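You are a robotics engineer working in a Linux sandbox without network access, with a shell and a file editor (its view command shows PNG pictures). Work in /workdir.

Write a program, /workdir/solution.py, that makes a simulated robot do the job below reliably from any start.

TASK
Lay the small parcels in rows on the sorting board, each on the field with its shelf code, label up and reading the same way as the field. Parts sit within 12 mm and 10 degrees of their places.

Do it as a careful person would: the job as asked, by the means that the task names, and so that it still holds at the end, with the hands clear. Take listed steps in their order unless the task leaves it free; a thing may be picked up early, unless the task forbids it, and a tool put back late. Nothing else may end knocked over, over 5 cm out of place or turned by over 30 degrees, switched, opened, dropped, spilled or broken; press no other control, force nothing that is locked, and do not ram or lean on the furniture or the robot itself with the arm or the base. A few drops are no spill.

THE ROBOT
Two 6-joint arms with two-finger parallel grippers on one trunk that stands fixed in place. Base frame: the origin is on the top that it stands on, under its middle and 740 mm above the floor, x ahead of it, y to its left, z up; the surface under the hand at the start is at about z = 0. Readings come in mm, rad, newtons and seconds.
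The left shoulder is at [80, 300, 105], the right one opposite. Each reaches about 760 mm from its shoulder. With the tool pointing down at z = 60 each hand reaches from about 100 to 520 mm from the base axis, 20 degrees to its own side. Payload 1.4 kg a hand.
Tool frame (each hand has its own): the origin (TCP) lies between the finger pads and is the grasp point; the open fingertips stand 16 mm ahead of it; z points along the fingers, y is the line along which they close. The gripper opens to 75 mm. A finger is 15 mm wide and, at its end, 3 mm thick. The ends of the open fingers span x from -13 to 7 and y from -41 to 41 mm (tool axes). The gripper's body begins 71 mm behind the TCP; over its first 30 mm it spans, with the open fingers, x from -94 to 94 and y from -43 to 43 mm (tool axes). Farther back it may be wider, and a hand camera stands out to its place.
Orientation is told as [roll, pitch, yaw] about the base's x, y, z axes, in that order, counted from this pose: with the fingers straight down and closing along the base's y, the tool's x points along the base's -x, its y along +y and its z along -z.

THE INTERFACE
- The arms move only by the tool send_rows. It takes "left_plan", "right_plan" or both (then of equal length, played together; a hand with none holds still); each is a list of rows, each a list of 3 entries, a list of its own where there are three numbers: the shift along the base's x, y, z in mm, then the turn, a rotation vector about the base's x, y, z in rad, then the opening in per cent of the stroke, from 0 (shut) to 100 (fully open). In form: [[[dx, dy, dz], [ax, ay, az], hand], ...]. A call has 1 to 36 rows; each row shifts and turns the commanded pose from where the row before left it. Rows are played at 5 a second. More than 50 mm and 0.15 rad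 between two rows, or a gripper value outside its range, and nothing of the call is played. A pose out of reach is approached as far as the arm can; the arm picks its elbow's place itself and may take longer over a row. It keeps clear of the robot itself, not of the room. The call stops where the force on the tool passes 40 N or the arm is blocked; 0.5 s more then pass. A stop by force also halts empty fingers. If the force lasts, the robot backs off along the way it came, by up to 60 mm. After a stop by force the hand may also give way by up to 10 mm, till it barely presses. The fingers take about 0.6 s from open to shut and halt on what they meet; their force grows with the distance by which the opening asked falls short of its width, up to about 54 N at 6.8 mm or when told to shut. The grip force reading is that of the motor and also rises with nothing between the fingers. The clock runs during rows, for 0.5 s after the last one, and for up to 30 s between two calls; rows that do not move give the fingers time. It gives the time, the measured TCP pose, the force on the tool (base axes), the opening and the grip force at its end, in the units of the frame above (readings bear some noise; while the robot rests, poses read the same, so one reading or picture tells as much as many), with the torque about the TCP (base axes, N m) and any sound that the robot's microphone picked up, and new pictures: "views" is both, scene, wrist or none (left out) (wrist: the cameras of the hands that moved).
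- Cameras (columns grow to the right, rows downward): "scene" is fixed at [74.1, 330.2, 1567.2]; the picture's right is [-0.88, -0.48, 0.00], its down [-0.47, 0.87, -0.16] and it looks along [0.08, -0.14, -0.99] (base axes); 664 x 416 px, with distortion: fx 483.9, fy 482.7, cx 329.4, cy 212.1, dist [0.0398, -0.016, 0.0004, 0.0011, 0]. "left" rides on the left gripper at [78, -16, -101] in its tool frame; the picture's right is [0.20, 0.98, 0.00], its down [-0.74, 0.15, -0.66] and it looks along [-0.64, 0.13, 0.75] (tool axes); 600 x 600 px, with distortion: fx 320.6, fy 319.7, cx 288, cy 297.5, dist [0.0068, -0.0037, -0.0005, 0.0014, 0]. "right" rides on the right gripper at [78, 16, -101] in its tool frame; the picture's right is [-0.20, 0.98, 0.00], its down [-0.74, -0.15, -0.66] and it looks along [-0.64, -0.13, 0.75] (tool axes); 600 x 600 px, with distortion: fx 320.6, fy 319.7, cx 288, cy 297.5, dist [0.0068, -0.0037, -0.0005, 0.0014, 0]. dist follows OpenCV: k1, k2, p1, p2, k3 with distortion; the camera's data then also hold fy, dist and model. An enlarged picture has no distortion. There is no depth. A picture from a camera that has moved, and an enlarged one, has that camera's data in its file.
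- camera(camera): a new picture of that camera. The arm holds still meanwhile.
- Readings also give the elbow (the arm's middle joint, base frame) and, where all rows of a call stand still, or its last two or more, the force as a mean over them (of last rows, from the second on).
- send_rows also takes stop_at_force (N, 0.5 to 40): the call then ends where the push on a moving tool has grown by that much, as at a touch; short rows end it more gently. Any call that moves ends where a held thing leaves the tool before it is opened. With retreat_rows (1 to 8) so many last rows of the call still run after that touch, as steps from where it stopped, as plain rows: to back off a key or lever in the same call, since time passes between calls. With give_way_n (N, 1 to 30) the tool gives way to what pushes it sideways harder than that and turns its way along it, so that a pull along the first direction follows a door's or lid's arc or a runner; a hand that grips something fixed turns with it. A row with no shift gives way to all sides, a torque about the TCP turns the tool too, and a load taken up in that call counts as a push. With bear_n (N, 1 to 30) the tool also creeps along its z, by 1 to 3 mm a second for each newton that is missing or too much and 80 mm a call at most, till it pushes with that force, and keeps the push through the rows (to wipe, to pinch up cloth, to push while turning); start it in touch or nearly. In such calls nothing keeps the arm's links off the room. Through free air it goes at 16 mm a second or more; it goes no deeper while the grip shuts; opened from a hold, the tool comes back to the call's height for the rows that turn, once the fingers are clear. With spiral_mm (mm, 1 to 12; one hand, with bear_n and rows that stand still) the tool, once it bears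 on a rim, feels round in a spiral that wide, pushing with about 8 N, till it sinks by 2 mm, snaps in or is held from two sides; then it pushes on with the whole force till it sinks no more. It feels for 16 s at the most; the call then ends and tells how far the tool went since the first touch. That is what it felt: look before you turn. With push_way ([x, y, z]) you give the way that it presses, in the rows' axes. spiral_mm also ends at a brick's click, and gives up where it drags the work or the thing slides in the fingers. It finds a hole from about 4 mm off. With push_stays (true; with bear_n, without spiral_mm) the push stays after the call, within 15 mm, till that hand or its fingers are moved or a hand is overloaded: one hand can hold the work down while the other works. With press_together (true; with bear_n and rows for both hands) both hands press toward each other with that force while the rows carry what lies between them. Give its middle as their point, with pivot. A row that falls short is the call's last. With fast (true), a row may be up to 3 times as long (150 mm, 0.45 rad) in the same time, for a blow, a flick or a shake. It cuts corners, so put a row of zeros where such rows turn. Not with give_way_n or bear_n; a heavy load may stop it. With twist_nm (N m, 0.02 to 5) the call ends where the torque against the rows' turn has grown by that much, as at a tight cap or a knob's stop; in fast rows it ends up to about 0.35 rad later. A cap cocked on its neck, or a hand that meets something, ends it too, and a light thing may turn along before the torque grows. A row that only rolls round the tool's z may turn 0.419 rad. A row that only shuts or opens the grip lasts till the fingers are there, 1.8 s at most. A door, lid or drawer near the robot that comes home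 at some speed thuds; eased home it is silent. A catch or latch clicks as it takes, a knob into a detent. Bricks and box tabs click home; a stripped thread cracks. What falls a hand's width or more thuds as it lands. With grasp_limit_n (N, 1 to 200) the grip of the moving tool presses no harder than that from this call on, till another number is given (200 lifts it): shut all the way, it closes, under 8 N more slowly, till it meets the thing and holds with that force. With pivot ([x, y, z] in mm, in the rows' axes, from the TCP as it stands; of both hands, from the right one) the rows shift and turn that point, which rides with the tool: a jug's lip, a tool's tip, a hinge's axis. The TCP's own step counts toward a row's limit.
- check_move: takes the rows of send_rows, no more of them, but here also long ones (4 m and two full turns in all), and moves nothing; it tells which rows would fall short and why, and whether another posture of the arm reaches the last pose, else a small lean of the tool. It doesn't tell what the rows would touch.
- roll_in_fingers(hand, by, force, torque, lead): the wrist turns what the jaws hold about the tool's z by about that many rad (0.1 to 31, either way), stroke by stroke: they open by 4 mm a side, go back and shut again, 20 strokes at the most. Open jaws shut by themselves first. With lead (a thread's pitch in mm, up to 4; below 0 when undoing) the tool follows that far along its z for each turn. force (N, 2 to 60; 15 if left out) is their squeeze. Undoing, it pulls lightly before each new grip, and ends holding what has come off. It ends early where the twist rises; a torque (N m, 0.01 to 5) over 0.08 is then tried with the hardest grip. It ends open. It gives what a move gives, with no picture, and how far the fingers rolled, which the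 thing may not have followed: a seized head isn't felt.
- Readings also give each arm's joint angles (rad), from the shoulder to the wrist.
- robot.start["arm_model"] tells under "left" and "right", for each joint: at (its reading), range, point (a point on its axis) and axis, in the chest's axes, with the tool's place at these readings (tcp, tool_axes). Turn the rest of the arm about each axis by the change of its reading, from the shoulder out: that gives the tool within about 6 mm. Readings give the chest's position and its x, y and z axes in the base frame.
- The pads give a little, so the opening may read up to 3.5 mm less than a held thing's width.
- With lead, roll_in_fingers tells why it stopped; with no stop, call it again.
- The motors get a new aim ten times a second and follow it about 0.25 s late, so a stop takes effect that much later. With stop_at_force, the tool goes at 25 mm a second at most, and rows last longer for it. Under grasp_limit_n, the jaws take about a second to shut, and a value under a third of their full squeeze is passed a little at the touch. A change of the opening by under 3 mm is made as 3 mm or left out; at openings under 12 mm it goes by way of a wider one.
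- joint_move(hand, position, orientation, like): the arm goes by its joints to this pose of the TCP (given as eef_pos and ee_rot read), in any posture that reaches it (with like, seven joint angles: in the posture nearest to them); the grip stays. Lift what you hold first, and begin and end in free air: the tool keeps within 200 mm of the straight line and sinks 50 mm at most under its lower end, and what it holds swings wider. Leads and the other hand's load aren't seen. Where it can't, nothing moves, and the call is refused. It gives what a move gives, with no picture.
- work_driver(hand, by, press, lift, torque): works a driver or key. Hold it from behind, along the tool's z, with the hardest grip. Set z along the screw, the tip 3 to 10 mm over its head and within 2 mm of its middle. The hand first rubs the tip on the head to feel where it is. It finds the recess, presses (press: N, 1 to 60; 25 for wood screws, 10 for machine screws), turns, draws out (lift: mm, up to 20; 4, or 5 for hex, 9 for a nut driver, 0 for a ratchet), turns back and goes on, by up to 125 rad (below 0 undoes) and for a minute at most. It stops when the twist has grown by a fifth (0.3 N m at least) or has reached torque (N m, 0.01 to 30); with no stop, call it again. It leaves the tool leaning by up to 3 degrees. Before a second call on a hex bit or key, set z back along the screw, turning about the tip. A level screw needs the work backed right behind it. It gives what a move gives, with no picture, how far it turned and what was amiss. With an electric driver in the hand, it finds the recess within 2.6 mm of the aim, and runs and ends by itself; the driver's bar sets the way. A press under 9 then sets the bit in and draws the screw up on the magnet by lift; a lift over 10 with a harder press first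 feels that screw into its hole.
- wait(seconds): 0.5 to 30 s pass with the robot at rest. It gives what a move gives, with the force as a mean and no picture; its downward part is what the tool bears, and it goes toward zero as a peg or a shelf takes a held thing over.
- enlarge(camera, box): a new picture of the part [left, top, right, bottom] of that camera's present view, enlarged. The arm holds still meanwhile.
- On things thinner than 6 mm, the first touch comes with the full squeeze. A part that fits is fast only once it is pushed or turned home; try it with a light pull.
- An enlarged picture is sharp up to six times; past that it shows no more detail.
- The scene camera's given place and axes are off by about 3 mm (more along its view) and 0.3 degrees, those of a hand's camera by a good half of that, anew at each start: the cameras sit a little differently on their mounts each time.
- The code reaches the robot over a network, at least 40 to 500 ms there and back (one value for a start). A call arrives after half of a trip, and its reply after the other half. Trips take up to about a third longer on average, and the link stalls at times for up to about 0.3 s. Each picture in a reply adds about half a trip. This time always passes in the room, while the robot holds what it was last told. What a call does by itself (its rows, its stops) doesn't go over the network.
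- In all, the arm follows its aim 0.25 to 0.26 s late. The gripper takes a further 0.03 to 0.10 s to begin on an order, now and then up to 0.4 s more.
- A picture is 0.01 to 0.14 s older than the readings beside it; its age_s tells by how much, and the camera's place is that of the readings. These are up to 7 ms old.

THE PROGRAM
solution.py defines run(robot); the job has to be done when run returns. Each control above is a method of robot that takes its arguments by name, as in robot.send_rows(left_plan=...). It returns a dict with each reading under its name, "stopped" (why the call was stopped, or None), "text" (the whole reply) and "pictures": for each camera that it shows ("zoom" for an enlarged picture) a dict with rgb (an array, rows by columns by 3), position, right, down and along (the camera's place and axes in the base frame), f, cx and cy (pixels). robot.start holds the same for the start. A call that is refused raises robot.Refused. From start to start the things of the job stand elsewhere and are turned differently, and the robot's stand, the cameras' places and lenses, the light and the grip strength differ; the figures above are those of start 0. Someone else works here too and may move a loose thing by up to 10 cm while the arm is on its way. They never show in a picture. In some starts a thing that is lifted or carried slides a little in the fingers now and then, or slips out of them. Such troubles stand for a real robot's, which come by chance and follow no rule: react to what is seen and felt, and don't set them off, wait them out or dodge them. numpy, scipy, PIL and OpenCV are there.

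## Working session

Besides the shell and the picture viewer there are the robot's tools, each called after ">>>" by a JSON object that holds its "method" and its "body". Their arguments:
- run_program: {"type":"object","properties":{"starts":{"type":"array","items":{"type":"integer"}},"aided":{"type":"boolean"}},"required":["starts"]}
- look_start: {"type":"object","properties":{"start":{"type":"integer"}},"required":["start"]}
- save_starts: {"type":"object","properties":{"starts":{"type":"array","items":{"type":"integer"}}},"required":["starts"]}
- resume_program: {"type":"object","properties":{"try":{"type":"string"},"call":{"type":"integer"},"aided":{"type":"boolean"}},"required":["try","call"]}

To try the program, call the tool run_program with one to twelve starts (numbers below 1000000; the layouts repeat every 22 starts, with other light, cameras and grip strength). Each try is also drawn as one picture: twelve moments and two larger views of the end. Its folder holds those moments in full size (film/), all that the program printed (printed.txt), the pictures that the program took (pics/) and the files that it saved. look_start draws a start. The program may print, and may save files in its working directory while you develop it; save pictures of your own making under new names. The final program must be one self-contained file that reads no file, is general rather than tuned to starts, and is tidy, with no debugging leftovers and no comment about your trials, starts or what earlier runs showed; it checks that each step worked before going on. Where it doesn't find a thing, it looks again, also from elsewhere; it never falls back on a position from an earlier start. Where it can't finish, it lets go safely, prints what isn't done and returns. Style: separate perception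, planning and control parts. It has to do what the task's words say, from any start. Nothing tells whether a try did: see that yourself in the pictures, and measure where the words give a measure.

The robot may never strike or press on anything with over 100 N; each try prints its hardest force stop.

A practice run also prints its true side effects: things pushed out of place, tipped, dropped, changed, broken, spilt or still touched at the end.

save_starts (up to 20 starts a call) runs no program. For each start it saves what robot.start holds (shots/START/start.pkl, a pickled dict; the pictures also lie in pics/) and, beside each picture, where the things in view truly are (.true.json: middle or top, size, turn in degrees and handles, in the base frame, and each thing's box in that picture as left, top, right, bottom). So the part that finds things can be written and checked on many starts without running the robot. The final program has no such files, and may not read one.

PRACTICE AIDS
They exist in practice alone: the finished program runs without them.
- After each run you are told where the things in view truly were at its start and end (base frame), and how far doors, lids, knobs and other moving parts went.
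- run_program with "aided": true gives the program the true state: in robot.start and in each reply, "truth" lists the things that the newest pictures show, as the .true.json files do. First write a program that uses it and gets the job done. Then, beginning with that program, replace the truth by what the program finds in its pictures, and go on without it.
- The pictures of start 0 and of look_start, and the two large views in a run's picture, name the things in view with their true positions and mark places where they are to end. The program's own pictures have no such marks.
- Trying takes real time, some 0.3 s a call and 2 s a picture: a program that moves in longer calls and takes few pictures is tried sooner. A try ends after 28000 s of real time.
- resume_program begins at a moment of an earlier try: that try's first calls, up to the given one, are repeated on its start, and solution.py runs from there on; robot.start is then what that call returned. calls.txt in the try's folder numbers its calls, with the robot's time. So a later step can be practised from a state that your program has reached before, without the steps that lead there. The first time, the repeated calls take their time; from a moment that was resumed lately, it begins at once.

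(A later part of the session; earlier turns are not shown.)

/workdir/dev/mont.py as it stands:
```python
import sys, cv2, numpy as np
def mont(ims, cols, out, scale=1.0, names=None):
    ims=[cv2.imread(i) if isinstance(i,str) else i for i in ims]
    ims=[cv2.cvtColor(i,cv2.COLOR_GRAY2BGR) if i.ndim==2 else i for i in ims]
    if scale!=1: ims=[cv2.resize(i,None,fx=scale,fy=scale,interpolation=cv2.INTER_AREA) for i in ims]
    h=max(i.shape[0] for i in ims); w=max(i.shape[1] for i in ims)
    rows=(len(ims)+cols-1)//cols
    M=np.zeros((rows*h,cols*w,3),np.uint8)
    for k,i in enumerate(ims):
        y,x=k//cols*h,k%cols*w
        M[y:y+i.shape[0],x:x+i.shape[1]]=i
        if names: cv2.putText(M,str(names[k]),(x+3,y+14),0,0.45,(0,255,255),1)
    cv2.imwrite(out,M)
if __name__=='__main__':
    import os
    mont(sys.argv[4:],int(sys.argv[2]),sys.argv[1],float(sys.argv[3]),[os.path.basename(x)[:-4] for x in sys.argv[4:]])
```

```bash
cd /workdir; grep -n -B12 SETBACK runs/008_start0/trace.txt | grep -v guess | cut -c1-210; grep -E "MOVE|survey" runs/008_start0/trace.txt | cut -c1-170
```

```text
155-[67]    -> (218.8,606.5,114.0 y0.0 t0.0) err [-2.6 -1.8  1.2] [ 0.2 -0.4 -0.4]
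156-[67]      fit ground ag 0.91 area 550.06 [ 1.6  1.1 -0.2] [0.3 0.3 0. ]
157-[67]    located l (214.0,604.2,115.6 y-138.7 t0.6) miss [-2.2 -0.5  0.4] [-0.3 -0.3 -0. ]
158-[67]      fit label ag 0.97 area 1.00 [ 1.8  0.9 -8.5] [-0.3 -0.9 -0.2]
159-[67]   examine 11-5 -> ('(220.3,607.7,32.4 y-143.9 t0.0)', [52.2, 97.1, 32.4], [(31, '11-5'), (27, '11-6')]) true 11-5 [216.0, 611.0, 16.0] y-144.0 t0
160-[68]    rows l 5 t=169.5 F [-0.3, 0.7, 1.5] w 74.5 0.0  
161-[68]    -> (220.3,607.7,65.0 y0.0 t0.0) err [1.4 2.5 2.3] [ 0.3 -0.3  0.2]
162-[69]    rows l 9 t=172.0 F [-0.8, -0.3, 2.7] w 74.5 0.2  
163-[69]    -> (220.3,607.7,25.0 y0.0 t0.0) err [3.9 4.1 3.4] [ 1.3 -0.8  0.2]
164-[70]    rows l 3 t=173.2 F [0.2, -0.1, 1.5] w 74.5 0.3  
165-[70]    -> (220.3,607.7,25.0 y0.0 t0.0) err [-1.  -2.2 -3.8] [-0.8  0.6  0.2]
166-[71]    rows l 1 t=176.8 F [1.7, 3.4, 0.1] w 0.0 41.6  
167:[71] SETBACK the fingers didn't close on the parcel
--
225-[97]      fit ground ag 0.85 area 660.51 [-0.9  0.4  0.4] [-0.1  0.5  0.1]
226-[97]    located l (272.2,109.2,112.3 y-147.9 t0.2) miss [ 0.  -0.6 -0.7] [ 0.1 -0.5 -0.1]
227-[97]      fit label ag 0.97 area 1.00 [-1.3 -0.2 -1. ] [-0.2  0.2 -0. ]
228-[97]   examine 11-5 -> ('(273.6,109.8,33.4 y95.0 t0.0)', [52.0, 97.8, 30.4], [(32, '11-5'), (27, '11-6')]) true 11-5 [270.0, 112.0, 21.0] y95.0 t0
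229-[98]    rows l 5 t=231.9 F [-1.6, 2.2, -1.3] w 74.5 0.0  
230-[98]    -> (273.6,109.8,68.0 y0.0 t0.0) err [ 2.1 -0.9  2.7] [-0.3 -0.2  0.1]
231-[99]    rows l 9 t=234.4 F [-1.1, 0.4, 1.4] w 74.5 0.2  
232-[99]    -> (273.6,109.8,28.0 y0.0 t0.0) err [0.  0.  0.1] [-0.1  0.  -0. ]
233-[100]    rows l 1 t=236.2 F [-0.2, 0.0, -0.2] w 51.5 26.1  
234-[100]   held (0.2,0.0,-7.5 y90.0 t0.2) [53.  97.8 30.4] place to (379.9,234.1,33.4 y90.0 t0.0)
235-[101]    rows l 11 t=238.3 F [-0.1, -0.4, 1.3] w 16.9 0.0 stopped in row 4 (left hand): the held thing left the tool; the commanded pose is now the measured one 
236-[101]    -> (380.1,234.1,100.9 y-0.0 t0.2) err [-106.5 -122.7   -4.3] [0.4 0.2 5.5]
237:[101] SETBACK the left arm was stopped on its way: stopped in row 4 (left hand): the held thing left the tool; the commanded pose is now the measured one
--
728-[273]      fit label ag 0.16 area 0.74 [ 2.4  5.4 -0.5] [ 2.4  0.  -0.7]
729-[273]      fit label ag 0.94 area 0.95 [10.4 -7.1 -7.1] [-0.3 -0.1  8.1]
730-[273]   examine 11-3 -> ('(388.5,106.9,36.8 y98.0 t0.0)', [47.2, 104.3, 33.8], [(33, '11-3'), (28, '11-1')]) true 11-3 [383.0, 108.0, 24.0] y98.0 t0
731-[273] MOVE 8-2 place right place from (219.9,-369.7,42.0 y6.9 t0.0) to (239.7,20.9,45.0 y90.0 t0.0) grasp (0.0,0.0,-13.0 y0.0 t0.0) cost 4.6 real 873
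732-[274]    rows r 26 t=711.9 F [1.1, 0.8, -1.0] w 73.4 0.0  
733-[274]    -> (219.9,-369.7,117.0 y0.0 t0.0) err [163.9 464.   -9. ] [ -5.5 -17.   82. ]
734-[274]      fit ground ag 0.77 area 104.20 [-0.8 -1.  -1.3] [-1.2  1.8 -0.1]
735-[274]      fit ground ag 0.77 area 104.17 [ 2.2  2.  -1.3] [-1.2  1.8 -0.1]
736-[274]    NOT LOCATED
737-[274]      fit label ag 0.00 area 0.00 [0. 0. 0.] [0. 0. 0.]
738-[274]      fit label ag 0.00 area 0.00 [0. 0. 0.] [0. 0. 0.]
739-[274]   examine 8-2 -> None true 8-2 [217.0, -368.0, 21.0] y7.0 t0
740:[274] SETBACK a parcel isn't where it was seen
--
838-[322]    rows l 23 t=792.4 F [-1.5, 0.9, -0.3] w 74.5 0.0  
839-[322]    -> (366.9,169.8,117.0 y0.0 t0.0) err [-0.7 -0.8  1.3] [-0.6 -0.6  0.2]
840-[322]      fit ground ag 0.87 area 185.51 [0.3 0.2 0.4] [0.2 0.2 0.1]
841-[322]    located l (365.6,169.3,117.8 y-102.5 t1.1) miss [-0.6  0.3 -0.5] [-0.2 -0.2 -0.1]
842-[322]      fit label ag 0.97 area 1.00 [-0.8  0.1  0.9] [-0.6 -0.8 -0. ]
843-[322]   examine 11-4 -> ('(381.0,171.5,52.4 y96.1 t0.0)', [51.2, 84.3, 49.4], [(36, '11-4'), (31, '11-1')]) true 11-4 [378.0, 174.0, 29.0] y96.0 t0
844-[323]    rows l 4 t=794.2 F [0.7, 0.2, 1.7] w 71.6 0.1  
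845-[323]    -> (366.1,169.9,79.4 y0.0 t0.0) err [ 2.1 -1.3  2.5] [-0.1  0.   0.2]
846-[324]    rows l 9 t=796.7 F [0.4, 0.9, 8.1] w 71.6 0.1  
847-[324]    -> (366.1,169.9,39.4 y0.0 t0.0) err [-0.3 -0.4  9.9] [-0.1 -0.3  0. ]
848-[325]    rows l 3 t=797.9 F [4.6, -1.9, 13.1] w 71.6 0.1  
849-[325]    -> (366.1,169.9,39.4 y0.0 t0.0) err [-0.5  0.2  9.2] [-0.  -0.6  0. ]
850:[325] SETBACK the fingers can't get down beside a parcel
[12] survey 12
[13] MOVE None tip left tip from (263.9,386.2,48.9 y-79.0 t0.0) to (275.0,5.1,48.3 y-90.0 t60.2) grasp (0.0,0.0,-13.0 y0.0 t0.0) cost 4.5 real 29
[29] MOVE None tip right tip from (355.8,-150.6,49.9 y78.0 t0.0) to (380.0,95.3,41.5 y90.0 t60.2) grasp (0.0,0.0,-13.0 y0.0 t0.0) cost 6.1 real 98
[44] MOVE None clear left clear from (375.2,120.5,42.6 y-96.3 t0.0) to (240.0,-140.0,39.6 y-90.0 t0.0) grasp (0.0,0.0,-13.0 y90.0 t10.0) cost 6.4 real 159
[66] survey 12
[66] MOVE 11-5 place left place from (218.8,606.5,42.0 y-143.7 t0.0) to (379.9,234.1,45.0 y90.0 t0.0) grasp (0.0,0.0,-13.0 y0.0 t0.0) cost 4.1 real 209
[85] survey 12
[86] MOVE None tip left tip from (284.8,582.9,50.6 y65.7 t0.0) to (275.0,114.6,42.5 y-90.0 t60.2) grasp (0.0,0.0,-13.0 y0.0 t0.0) cost 5.5 real 247
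[96] MOVE 11-5 place left place from (274.3,109.8,35.9 y95.1 t0.0) to (379.9,234.1,35.9 y90.0 t0.0) grasp (0.0,0.0,-7.9 y0.0 t0.0) cost 4.1 real 287
[115] survey 12
[115] MOVE 11-5 place left place from (272.7,112.0,42.0 y94.9 t0.0) to (379.9,234.1,42.0 y90.0 t0.0) grasp (0.0,0.0,-13.0 y0.0 t0.0) cost 4.1 real 319
[124] MOVE 11-4 place left place from (121.7,-110.7,42.0 y-69.1 t0.0) to (379.9,163.0,45.0 y90.0 t0.0) grasp (0.0,0.0,-13.0 y0.0 t0.0) cost 4.3 real 353
[134] MOVE 8-4 place left place from (244.0,-138.5,42.0 y91.3 t0.0) to (239.8,163.0,45.0 y90.0 t0.0) grasp (0.0,0.0,-13.0 y-90.0 t10.0) cost 4.5 real 384
[144] MOVE 11-6 place right rest from (205.4,-237.6,42.0 y-116.0 t0.0) to (135.0,-140.0,42.0 y-90.0 t0.0) grasp (0.0,0.0,-13.0 y0.0 t0.0) cost 9.6 real 414
[155] MOVE 11-6 place left place from (136.0,-138.2,43.8 y-90.0 t0.0) to (379.9,305.2,46.8 y90.0 t0.0) grasp (0.0,0.0,-13.0 y0.0 t0.0) cost 5.2 real 450
[167] MOVE 8-6 place right rest from (438.6,-232.0,42.0 y88.1 t0.0) to (135.0,-140.0,42.0 y-90.0 t0.0) grasp (0.0,0.0,-13.0 y0.0 t0.0) cost 9.0 real 490
[179] MOVE 8-6 place left place from (133.4,-138.5,39.2 y-89.6 t0.0) to (239.8,305.2,42.2 y90.0 t0.0) grasp (0.0,0.0,-13.0 y0.0 t0.0) cost 4.5 real 532
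[193] MOVE 8-5 place left rest from (399.1,485.8,42.0 y-87.0 t0.0) to (135.0,-140.0,42.0 y-90.0 t0.0) grasp (0.0,0.0,-13.0 y90.0 t10.0) cost 9.3 real 593
[202] MOVE 8-5 place left place from (135.7,-140.1,45.9 y-89.9 t0.0) to (239.8,234.1,48.9 y90.0 t0.0) grasp (0.0,0.0,-13.0 y0.0 t0.0) cost 4.5 real 630
[212] MOVE 11-1 place left rest from (176.3,491.8,42.0 y-82.1 t0.0) to (135.0,-140.0,42.0 y90.0 t0.0) grasp (0.0,0.0,-13.0 y0.0 t0.0) cost 8.6 real 668
[222] MOVE 11-1 place left place from (134.4,-139.8,32.5 y89.8 t0.0) to (379.8,-50.2,35.5 y90.0 t0.0) grasp (0.0,0.0,-7.5 y-90.0 t10.0) cost 4.5 real 706
[231] MOVE 11-2 place left place from (274.7,12.9,50.5 y94.1 t0.0) to (379.8,20.9,50.5 y90.0 t0.0) grasp (0.0,0.0,-13.0 y0.0 t0.0) cost 4.4 real 734
[240] MOVE 8-3 place left place from (432.5,588.4,42.0 y99.8 t0.0) to (239.7,92.0,45.0 y90.0 t0.0) grasp (0.0,0.0,-13.0 y-90.0 t10.0) cost 4.5 real 759
[249] MOVE 8-1 place left place from (422.9,396.9,42.0 y-62.0 t0.0) to (239.7,-50.2,45.0 y90.0 t0.0) grasp (0.0,0.0,-13.0 y0.0 t0.0) cost 4.8 real 789
[260] MOVE 11-3 place right place from (358.9,-363.2,42.0 y128.7 t0.0) to (379.9,92.0,45.0 y90.0 t0.0) grasp (0.0,0.0,-13.0 y-90.0 t10.0) cost 5.6 real 825
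[273] MOVE 8-2 place right place from (219.9,-369.7,42.0 y6.9 t0.0) to (239.7,20.9,45.0 y90.0 t0.0) grasp (0.0,0.0,-13.0 y0.0 t0.0) cost 4.6 real 873
[288] survey 12
[288] MOVE 8-2 place right place from (219.9,-369.7,42.0 y6.9 t0.0) to (239.7,20.9,45.0 y90.0 t0.0) grasp (0.0,0.0,-13.0 y0.0 t0.0) cost 4.7 real 898
[297] MOVE 11-3 place left place from (386.7,99.9,36.8 y96.5 t0.0) to (379.9,92.0,36.8 y90.0 t0.0) grasp (0.0,0.0,-8.8 y0.0 t0.0) cost 7.1 real 927
[321] survey 12
[321] MOVE 11-4 place left place from (381.8,171.4,51.5 y96.1 t0.0) to (379.9,163.0,51.5 y90.0 t0.0) grasp (-0.0,15.0,-13.0 y0.0 t0.0) cost 8.4 real 975
[338] survey 12
[338] MOVE 11-4 place left place from (381.6,171.5,52.4 y96.1 t0.0) to (379.9,163.0,52.4 y90.0 t0.0) grasp (-0.0,15.0,-13.0 y0.0 t0.0) cost 8.3 real 1006
[360] survey 12
```

```bash
cd /workdir; python3 dev/mont.py tmp/a.png 4 0.7 runs/008_start0/pics/0{13,18,24,29,34,43,45,49}_*t.png
```

```text
[ WARN:0@0.018] global loadsave.cpp:275 findDecoder imread_('runs/008_start0/pics/018_*t.png'): can't open/read file: check file path/integrity
[ WARN:0@0.018] global loadsave.cpp:275 findDecoder imread_('runs/008_start0/pics/024_*t.png'): can't open/read file: check file path/integrity
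[ WARN:0@0.029] global loadsave.cpp:275 findDecoder imread_('runs/008_start0/pics/034_*t.png'): can't open/read file: check file path/integrity
[ WARN:0@0.029] global loadsave.cpp:275 findDecoder imread_('runs/008_start0/pics/043_*t.png'): can't open/read file: check file path/integrity
[ WARN:0@0.039] global loadsave.cpp:275 findDecoder imread_('runs/008_start0/pics/049_*t.png'): can't open/read file: check file path/integrity
Traceback (most recent call last):
  File "/workdir/dev/mont.py", line 16, in <module>
    mont(sys.argv[4:],int(sys.argv[2]),sys.argv[1],float(sys.argv[3]),[os.path.basename(x)[:-4] for x in sys.argv[4:]])
    ~~~~^^^^^^^^^^^^^^^^^^^^^^^^^^^^^^^^^^^^^^^^^^^^^^^^^^^^^^^^^^^^^^^^^^^^^^^^^^^^^^^^^^^^^^^^^^^^^^^^^^^^^^^^^^^^^^^
  File "/workdir/dev/mont.py", line 4, in mont
    ims=[cv2.cvtColor(i,cv2.COLOR_GRAY2BGR) if i.ndim==2 else i for i in ims]
                                               ^^^^^^
AttributeError: 'NoneType' object has no attribute 'ndim'
```

View /workdir/tmp/a.png

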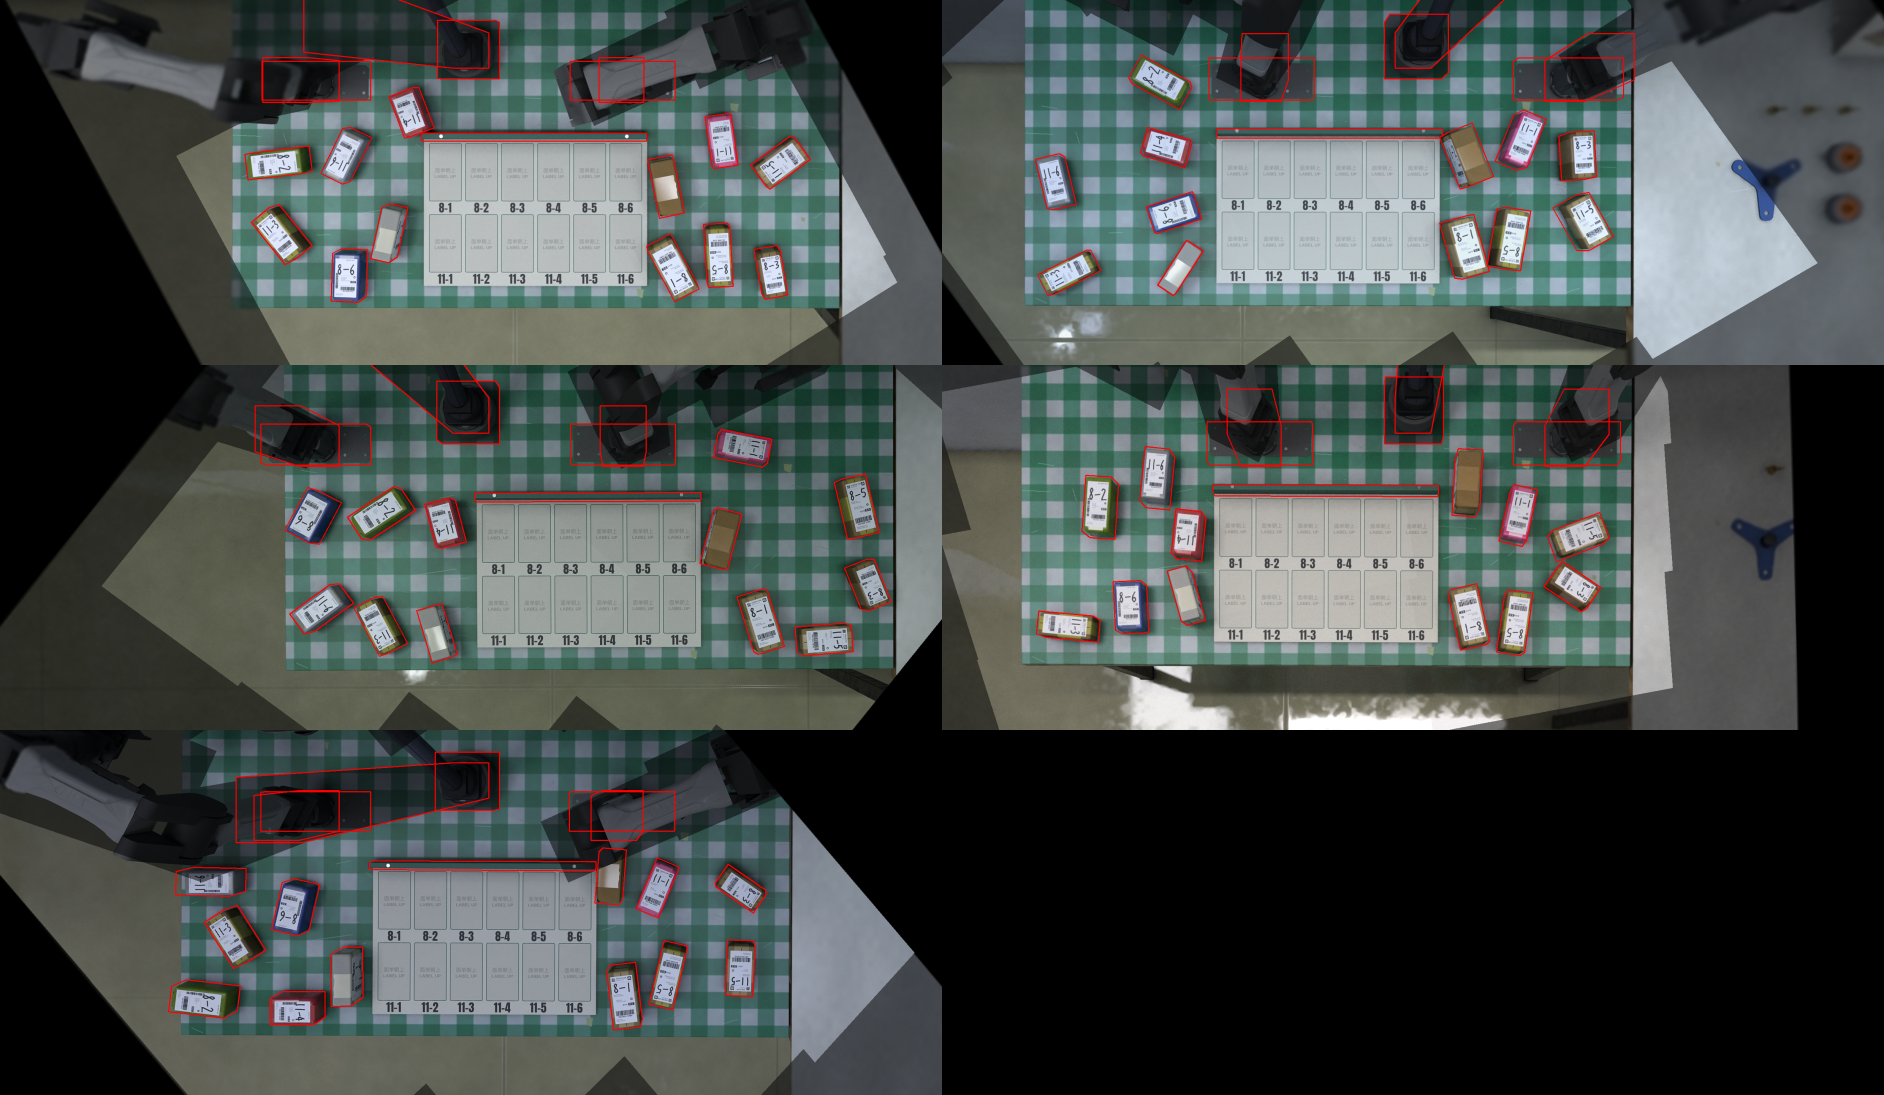

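```bash
cd /workdir; cat > dev/rep.py <<'E'
import pickle, cv2, numpy as np, glob, sys
def load(run):
    run=glob.glob(f'/workdir/runs/{run}*')[0] if not run.startswith('/') else run
    out=[]
    with open(run+'/replies.pkl','rb') as f:
        while True:
            try: out.append(pickle.load(f))
            except Exception: break
    return out
def full(reply):
    r=dict(reply); r['pictures']={c:{k:(cv2.imdecode(np.frombuffer(v,np.uint8),1) if k=='rgb' else v) for k,v in p.items()} for c,p in reply['pictures'].items()}
    return r
def pic(log,n):
    p=full(log[n][2])['pictures']; return next(iter(p.values()))['rgb'][...,::-1].copy()
class Done(BaseException): pass
class Fake:
    class Refused(Exception): pass
    def __init__(s,log,stop=None): s.log,s.n,s.start,s.stop=log,0,full(log[0][2]),stop or len(log)-1
    def __getattr__(s,name):
        def call(**k):
            s.n+=1
            if s.n>s.stop or s.log[s.n][0]!=name: raise Done((s.n,name))
            return full(s.log[s.n][2])
        return call
if __name__=='__main__':
    sys.path.insert(0,'/workdir/dev'); from mont import mont
    log=load(sys.argv[1]); ns=[int(a) for a in sys.argv[4:]]
    mont([pic(log,n) for n in ns],int(sys.argv[2]),'/workdir/tmp/a.png',float(sys.argv[3]),ns)
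E
python3 dev/rep.py 008 4 0.7 13 18 29 43 45 67 267 273; sed -n '700,727p' runs/008_start0/trace.txt | cut -c1-200; python3 - <<'E'
import sys; sys.path.insert(0,'/workdir/dev')
from rep import *
log=load('008')
for n in (267,273,274): print(n,log[n][2]['text'][:900]); 
print(np.round([r[0]+r[1] for r in log[274][1]['right_plan']],2)[:8])
print(log[101][2]['text'][:700])
E
sed -n '60,75p' runs/008_start0/calls.txt
```

```text
[264]    -> (358.9,-363.2,118.0 y38.7 t10.0) err [-1. -1.  2.] [-0.2 -0.  -0.6]
[264]      fit ground ag 0.94 area 554.09 [-0.5 -0.6 -0.3] [-0.7  0.   0.3]
[264]    located r (358.4,-365.0,120.2 y41.4 t10.3) miss [ 0.4 -0.8  0.3] [ 0.7 -0.  -0.3]
[264]      fit label ag 0.97 area 1.00 [ 0.1 -1.7 -2.9] [-0.2 -0.2 -0.4]
[264]   examine 11-3 -> ('(359.2,-364.8,38.8 y128.3 t0.0)', [44.4, 104.3, 38.8], [(33, '11-3'), (28, '11-1')]) true 11-3 [356.0, -363.0, 19.0] y129.0 t0
[265]    rows r 5 t=690.1 F [0.3, -0.4, 1.1] w 64.4 0.0  
[265]    -> (359.2,-364.8,65.8 y38.3 t10.0) err [ 1.5 -0.2  0.5] [0.2 0.  0.4]
[266]    rows r 9 t=692.6 F [-0.3, -1.0, 1.6] w 64.4 0.0  
[266]    -> (359.2,-364.8,25.8 y38.3 t10.0) err [-0.1  0.3 -0. ] [ 0.2 -0.1  0.4]
[267]    rows r 1 t=694.2 F [0.1, -1.1, 0.6] w 45.7 25.6  
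[267]   held (-2.5,0.0,-15.1 y90.0 t10.0) [ 47.2 104.3  38.8] place to (379.9,92.0,41.8 y90.0 t0.0)
[268]    rows r 22 t=699.2 F [-6.1, -9.8, -5.0] w 45.4 25.8  
[268]    -> (380.0,92.0,109.7 y37.2 t14.6) err [ 2.1  4.4 -0.5] [ 0.9 -0.2  0.3]
[268]      fit ground ag 0.76 area 149.13 [9.  9.2 7.8] [ 1.   0.4 -0.5]
[268]    located r (372.5,88.9,101.4 y35.9 t15.1) miss [-9.6 -7.5 -7.8] [-1.  -0.4  0.5]
[268]      fit label ag 0.88 area 0.84 [-2.2 -1.   0.4] [-0.5 -0.1 -0.4]
[269]    rows r 4 t=700.5 F [-0.2, 1.0, -2.7] w 45.4 25.9  
[269]    -> (382.2,93.0,64.8 y21.2 t11.4) err [12.6 20.6 35.6] [ 7.2 -6.4  0.3]
[270]    rows r 16 t=704.6 F [7.8, 10.3, 0.0] w 45.4 25.6  
[270]    -> (382.2,93.0,24.8 y6.3 t9.9) err [-12.6 -18.1  -1.7] [-3.9  2.9 -0.2]
[271]    rows r 5 t=706.4 F [-4.0, -6.3, -2.0] w 45.4 25.8  
[271]    -> (382.2,93.0,24.8 y6.3 t9.9) err [-2.6 -3.7  3.4] [-0.7  0.4 -0.1]
[272]    rows r 1 t=707.4 F [6.6, 8.4, 0.8] w 56.5 0.2  
[273]    rows r 6 t=708.1 F [-2.7, -3.2, -1.3] w 56.5 0.0  
[273]    -> (381.3,93.2,122.9 y48.3 t16.5) err [ 17.9  18.2 -85. ] [-1.6  1.5 -0.2]
[273]      fit ground ag 0.28 area 41.31 [-1.8 -3.7 -0.8] [ 0.4  0.2 -0.2]
[273]      fit ground ag 0.29 area 34.52 [ 1.8  5.3 -0.8] [-0.   0.5 -0.4]
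[273]    NOT LOCATED
267 time_s: 694.2
left_eef_pos: [-41.5, 518.0, 191.6]
left_ee_rot: [0.01, -0.194, 1.986]
left_wrist_force: [-0.2, 1.9, 1.6]
left_mean force: [-0.25, 1.41, 0.86]
left_torque: [0.04, -0.01, -0.02]
left_gripper_width: 61.6
left_grip_force: 0.1
left_joint angles: [-1.998, -0.096, 0.0, 1.634, 1.41, 1.58, -0.012]
left_elbow: [61.9, 295.0, 368.2]
right_eef_pos: [359.7, -366.2, 24.9]
right_ee_rot: [-0.063, -0.223, 0.717]
right_wrist_force: [0.1, -1.1, 0.6]
right_mean force: [0.63, -0.25, 0.95]
right_torque: [-0.01, 0.02, 0.01]
right_gripper_width: 45.7
right_grip_force: 25.6
right_joint angles: [-0.18, 0.136, 0.0, 2.072, 0.744, 1.436, -0.878]
right_elbow: [114.8, -310.1, 367.0]
right joints allow a turn about the tool's z of: [3.142, -1.047]
chest position: [-0.2, 0.1, 105.0]
chest axes: [[1.0, 0.0, 0.0], [0.0, 1.0, 0.0], [0.0, 0.0, 1.0]]
273 time_s: 708.1
left_eef_pos: [-41.5, 517.8, 191.6]
left_ee_rot: [0.01, -0.194, 1.986]
left_wrist_force: [0.5, 1.7, 1.5]
left_torque: [0.0, -0.01, 0.01]
left_gripper_width: 61.6
left_grip_force: 0.0
left_joint angles: [-1.998, -0.096, 0.0, 1.634, 1.41, 1.58, -0.012]
left_elbow: [61.9, 295.0, 368.2]
right_eef_pos: [393.8, 134.9, 58.9]
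right_ee_rot: [0.183, -0.288, -0.011]
right_wrist_force: [-2.7, -3.2, -1.3]
right_torque: [0.84, -0.77, 0.01]
right_gripper_width: 56.5
right_grip_force: 0.0
right_joint angles: [0.888, 1.171, 0.0, 0.272, 1.375, 1.676, 0.855]
right_elbow: [226.1, -96.2, 207.8]
right hand out of reach, approached as far as the arm can: row 1 (row 1: joint 4 at its end (1 is at the shoulder); short by 6.0 mm and 0.0 rad)
right joints allow a turn about the tool's z of: [1.047, 0.0]
chest position: [-0.2, 0.1, 105.0]
chest axes: [[1.0, 0.0, 0.0], [0.0, 1.0, 0.0], [0.0, 0.0, 1.0]]
274 time_s: 711.9
left_eef_pos: [-41.5, 517.8, 191.6]
left_ee_rot: [0.01, -0.194, 1.986]
left_wrist_force: [0.4, 1.0, 1.3]
left_torque: [-0.01, 0.0, -0.05]
left_gripper_width: 61.6
left_grip_force: 0.1
left_joint angles: [-1.998, -0.096, 0.0, 1.634, 1.41, 1.58, -0.012]
left_elbow: [61.9, 295.0, 368.2]
right_eef_pos: [378.5, 115.7, 128.7]
right_ee_rot: [0.211, -0.311, -0.025]
right_wrist_force: [1.1, 0.8, -1.0]
right_torque: [0.22, -0.19, -0.05]
right_gripper_width: 73.4
right_grip_force: 0.0
right_joint angles: [0.888, 1.042, 0.0, 0.236, 1.506, 1.679, 0.859]
right_elbow: [215.9, -108.3, 237.9]
right hand out of reach, approached as far as the arm can: row 4 (row 4: joint 4 at its end (1 is at the shoulder); short by 17.0 mm and 0.017 rad)
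right joints allow a turn about the tool's z of: [1.047, 0.0]
chest position: [-0.2, 0.1, 105.0]
chest axes: [[1.0, 0.0, 0.0], [0.0, 1.0, 0.0], [0.0, 0.0, 
[[ 4.000e-01  6.000e-02  2.042e+01  3.000e-02 -2.000e-02 -0.000e+00]
 [-1.100e-01 -6.900e-01  2.051e+01  3.000e-02 -2.000e-02 -0.000e+00]
 [-3.100e-01 -8.600e-01  2.040e+01  3.000e-02 -2.000e-02 -0.000e+00]
 [-5.000e-01 -1.020e+00  2.029e+01  3.000e-02 -2.000e-02 -0.000e+00]
 [-2.100e-01 -4.400e-01  7.900e+00 -0.000e+00 -0.000e+00  0.000e+00]
 [ 1.119e+01 -2.640e+01  1.830e+00 -1.000e-02  1.000e-02 -4.000e-02]
 [ 1.119e+01 -2.640e+01  1.830e+00 -1.000e-02  1.000e-02 -4.000e-02]
 [ 1.070e+01 -2.513e+01  3.360e+00 -1.000e-02  1.000e-02 -5.000e-02]]
time_s: 238.3
left_eef_pos: [271.8, 110.9, 98.9]
left_ee_rot: [0.017, -0.031, 0.068]
left_wrist_force: [-0.1, -0.4, 1.3]
left_torque: [0.06, -0.01, 0.03]
left_gripper_width: 16.9
left_grip_force: 0.0
left_joint angles: [0.648, 0.161, 0.0, 1.751, 1.218, 1.604, 0.716]
left_elbow: [109.9, 262.0, 366.0]
right_eef_pos: [-38.5, -521.0, 192.6]
right_ee_rot: [-0.005, -0.204, -1.986]
right_wrist_force: [0.8, 0.4, -0.8]
right_torque: [-0.02, -0.04, 0.01]
right_gripper_width: 49.7
right_grip_force: 0.1
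right_joint angles: [-1.986, -0.099, 0.0, 1.632, 1.405, 1.576, -0.002]
right_elbow: [62.8, -294.1, 368.0]
left joints allow a turn about the tool's z of: [2.967, -1.222]
chest position: [-0.2, 0.1, 105.0
60 161.5 s enlarge
61 161.7 s enlarge
62 161.9 s enlarge
63 162.0 s enlarge
64 162.2 s enlarge
65 162.4 s enlarge
66 162.6 s enlarge
67 167.4 s send_rows
68 169.5 s send_rows
69 172.0 s send_rows
70 173.2 s send_rows
71 176.8 s send_rows
72 178.1 s send_rows
73 179.9 s send_rows
74 182.5 s send_rows
75 182.6 s cameraTraceback (most recent call last):
  File "/workdir/dev/rep.py", line 28, in <module>
    mont([pic(log,n) for n in ns],int(sys.argv[2]),'/workdir/tmp/a.png',float(sys.argv[3]),ns)
          ~~~^^^^^^^
  File "/workdir/dev/rep.py", line 14, in pic
    p=full(log[n][2])['pictures']; return next(iter(p.values()))['rgb'][...,::-1].copy()
                                          ~~~~^^^^^^^^^^^^^^^^^^
StopIteration
```

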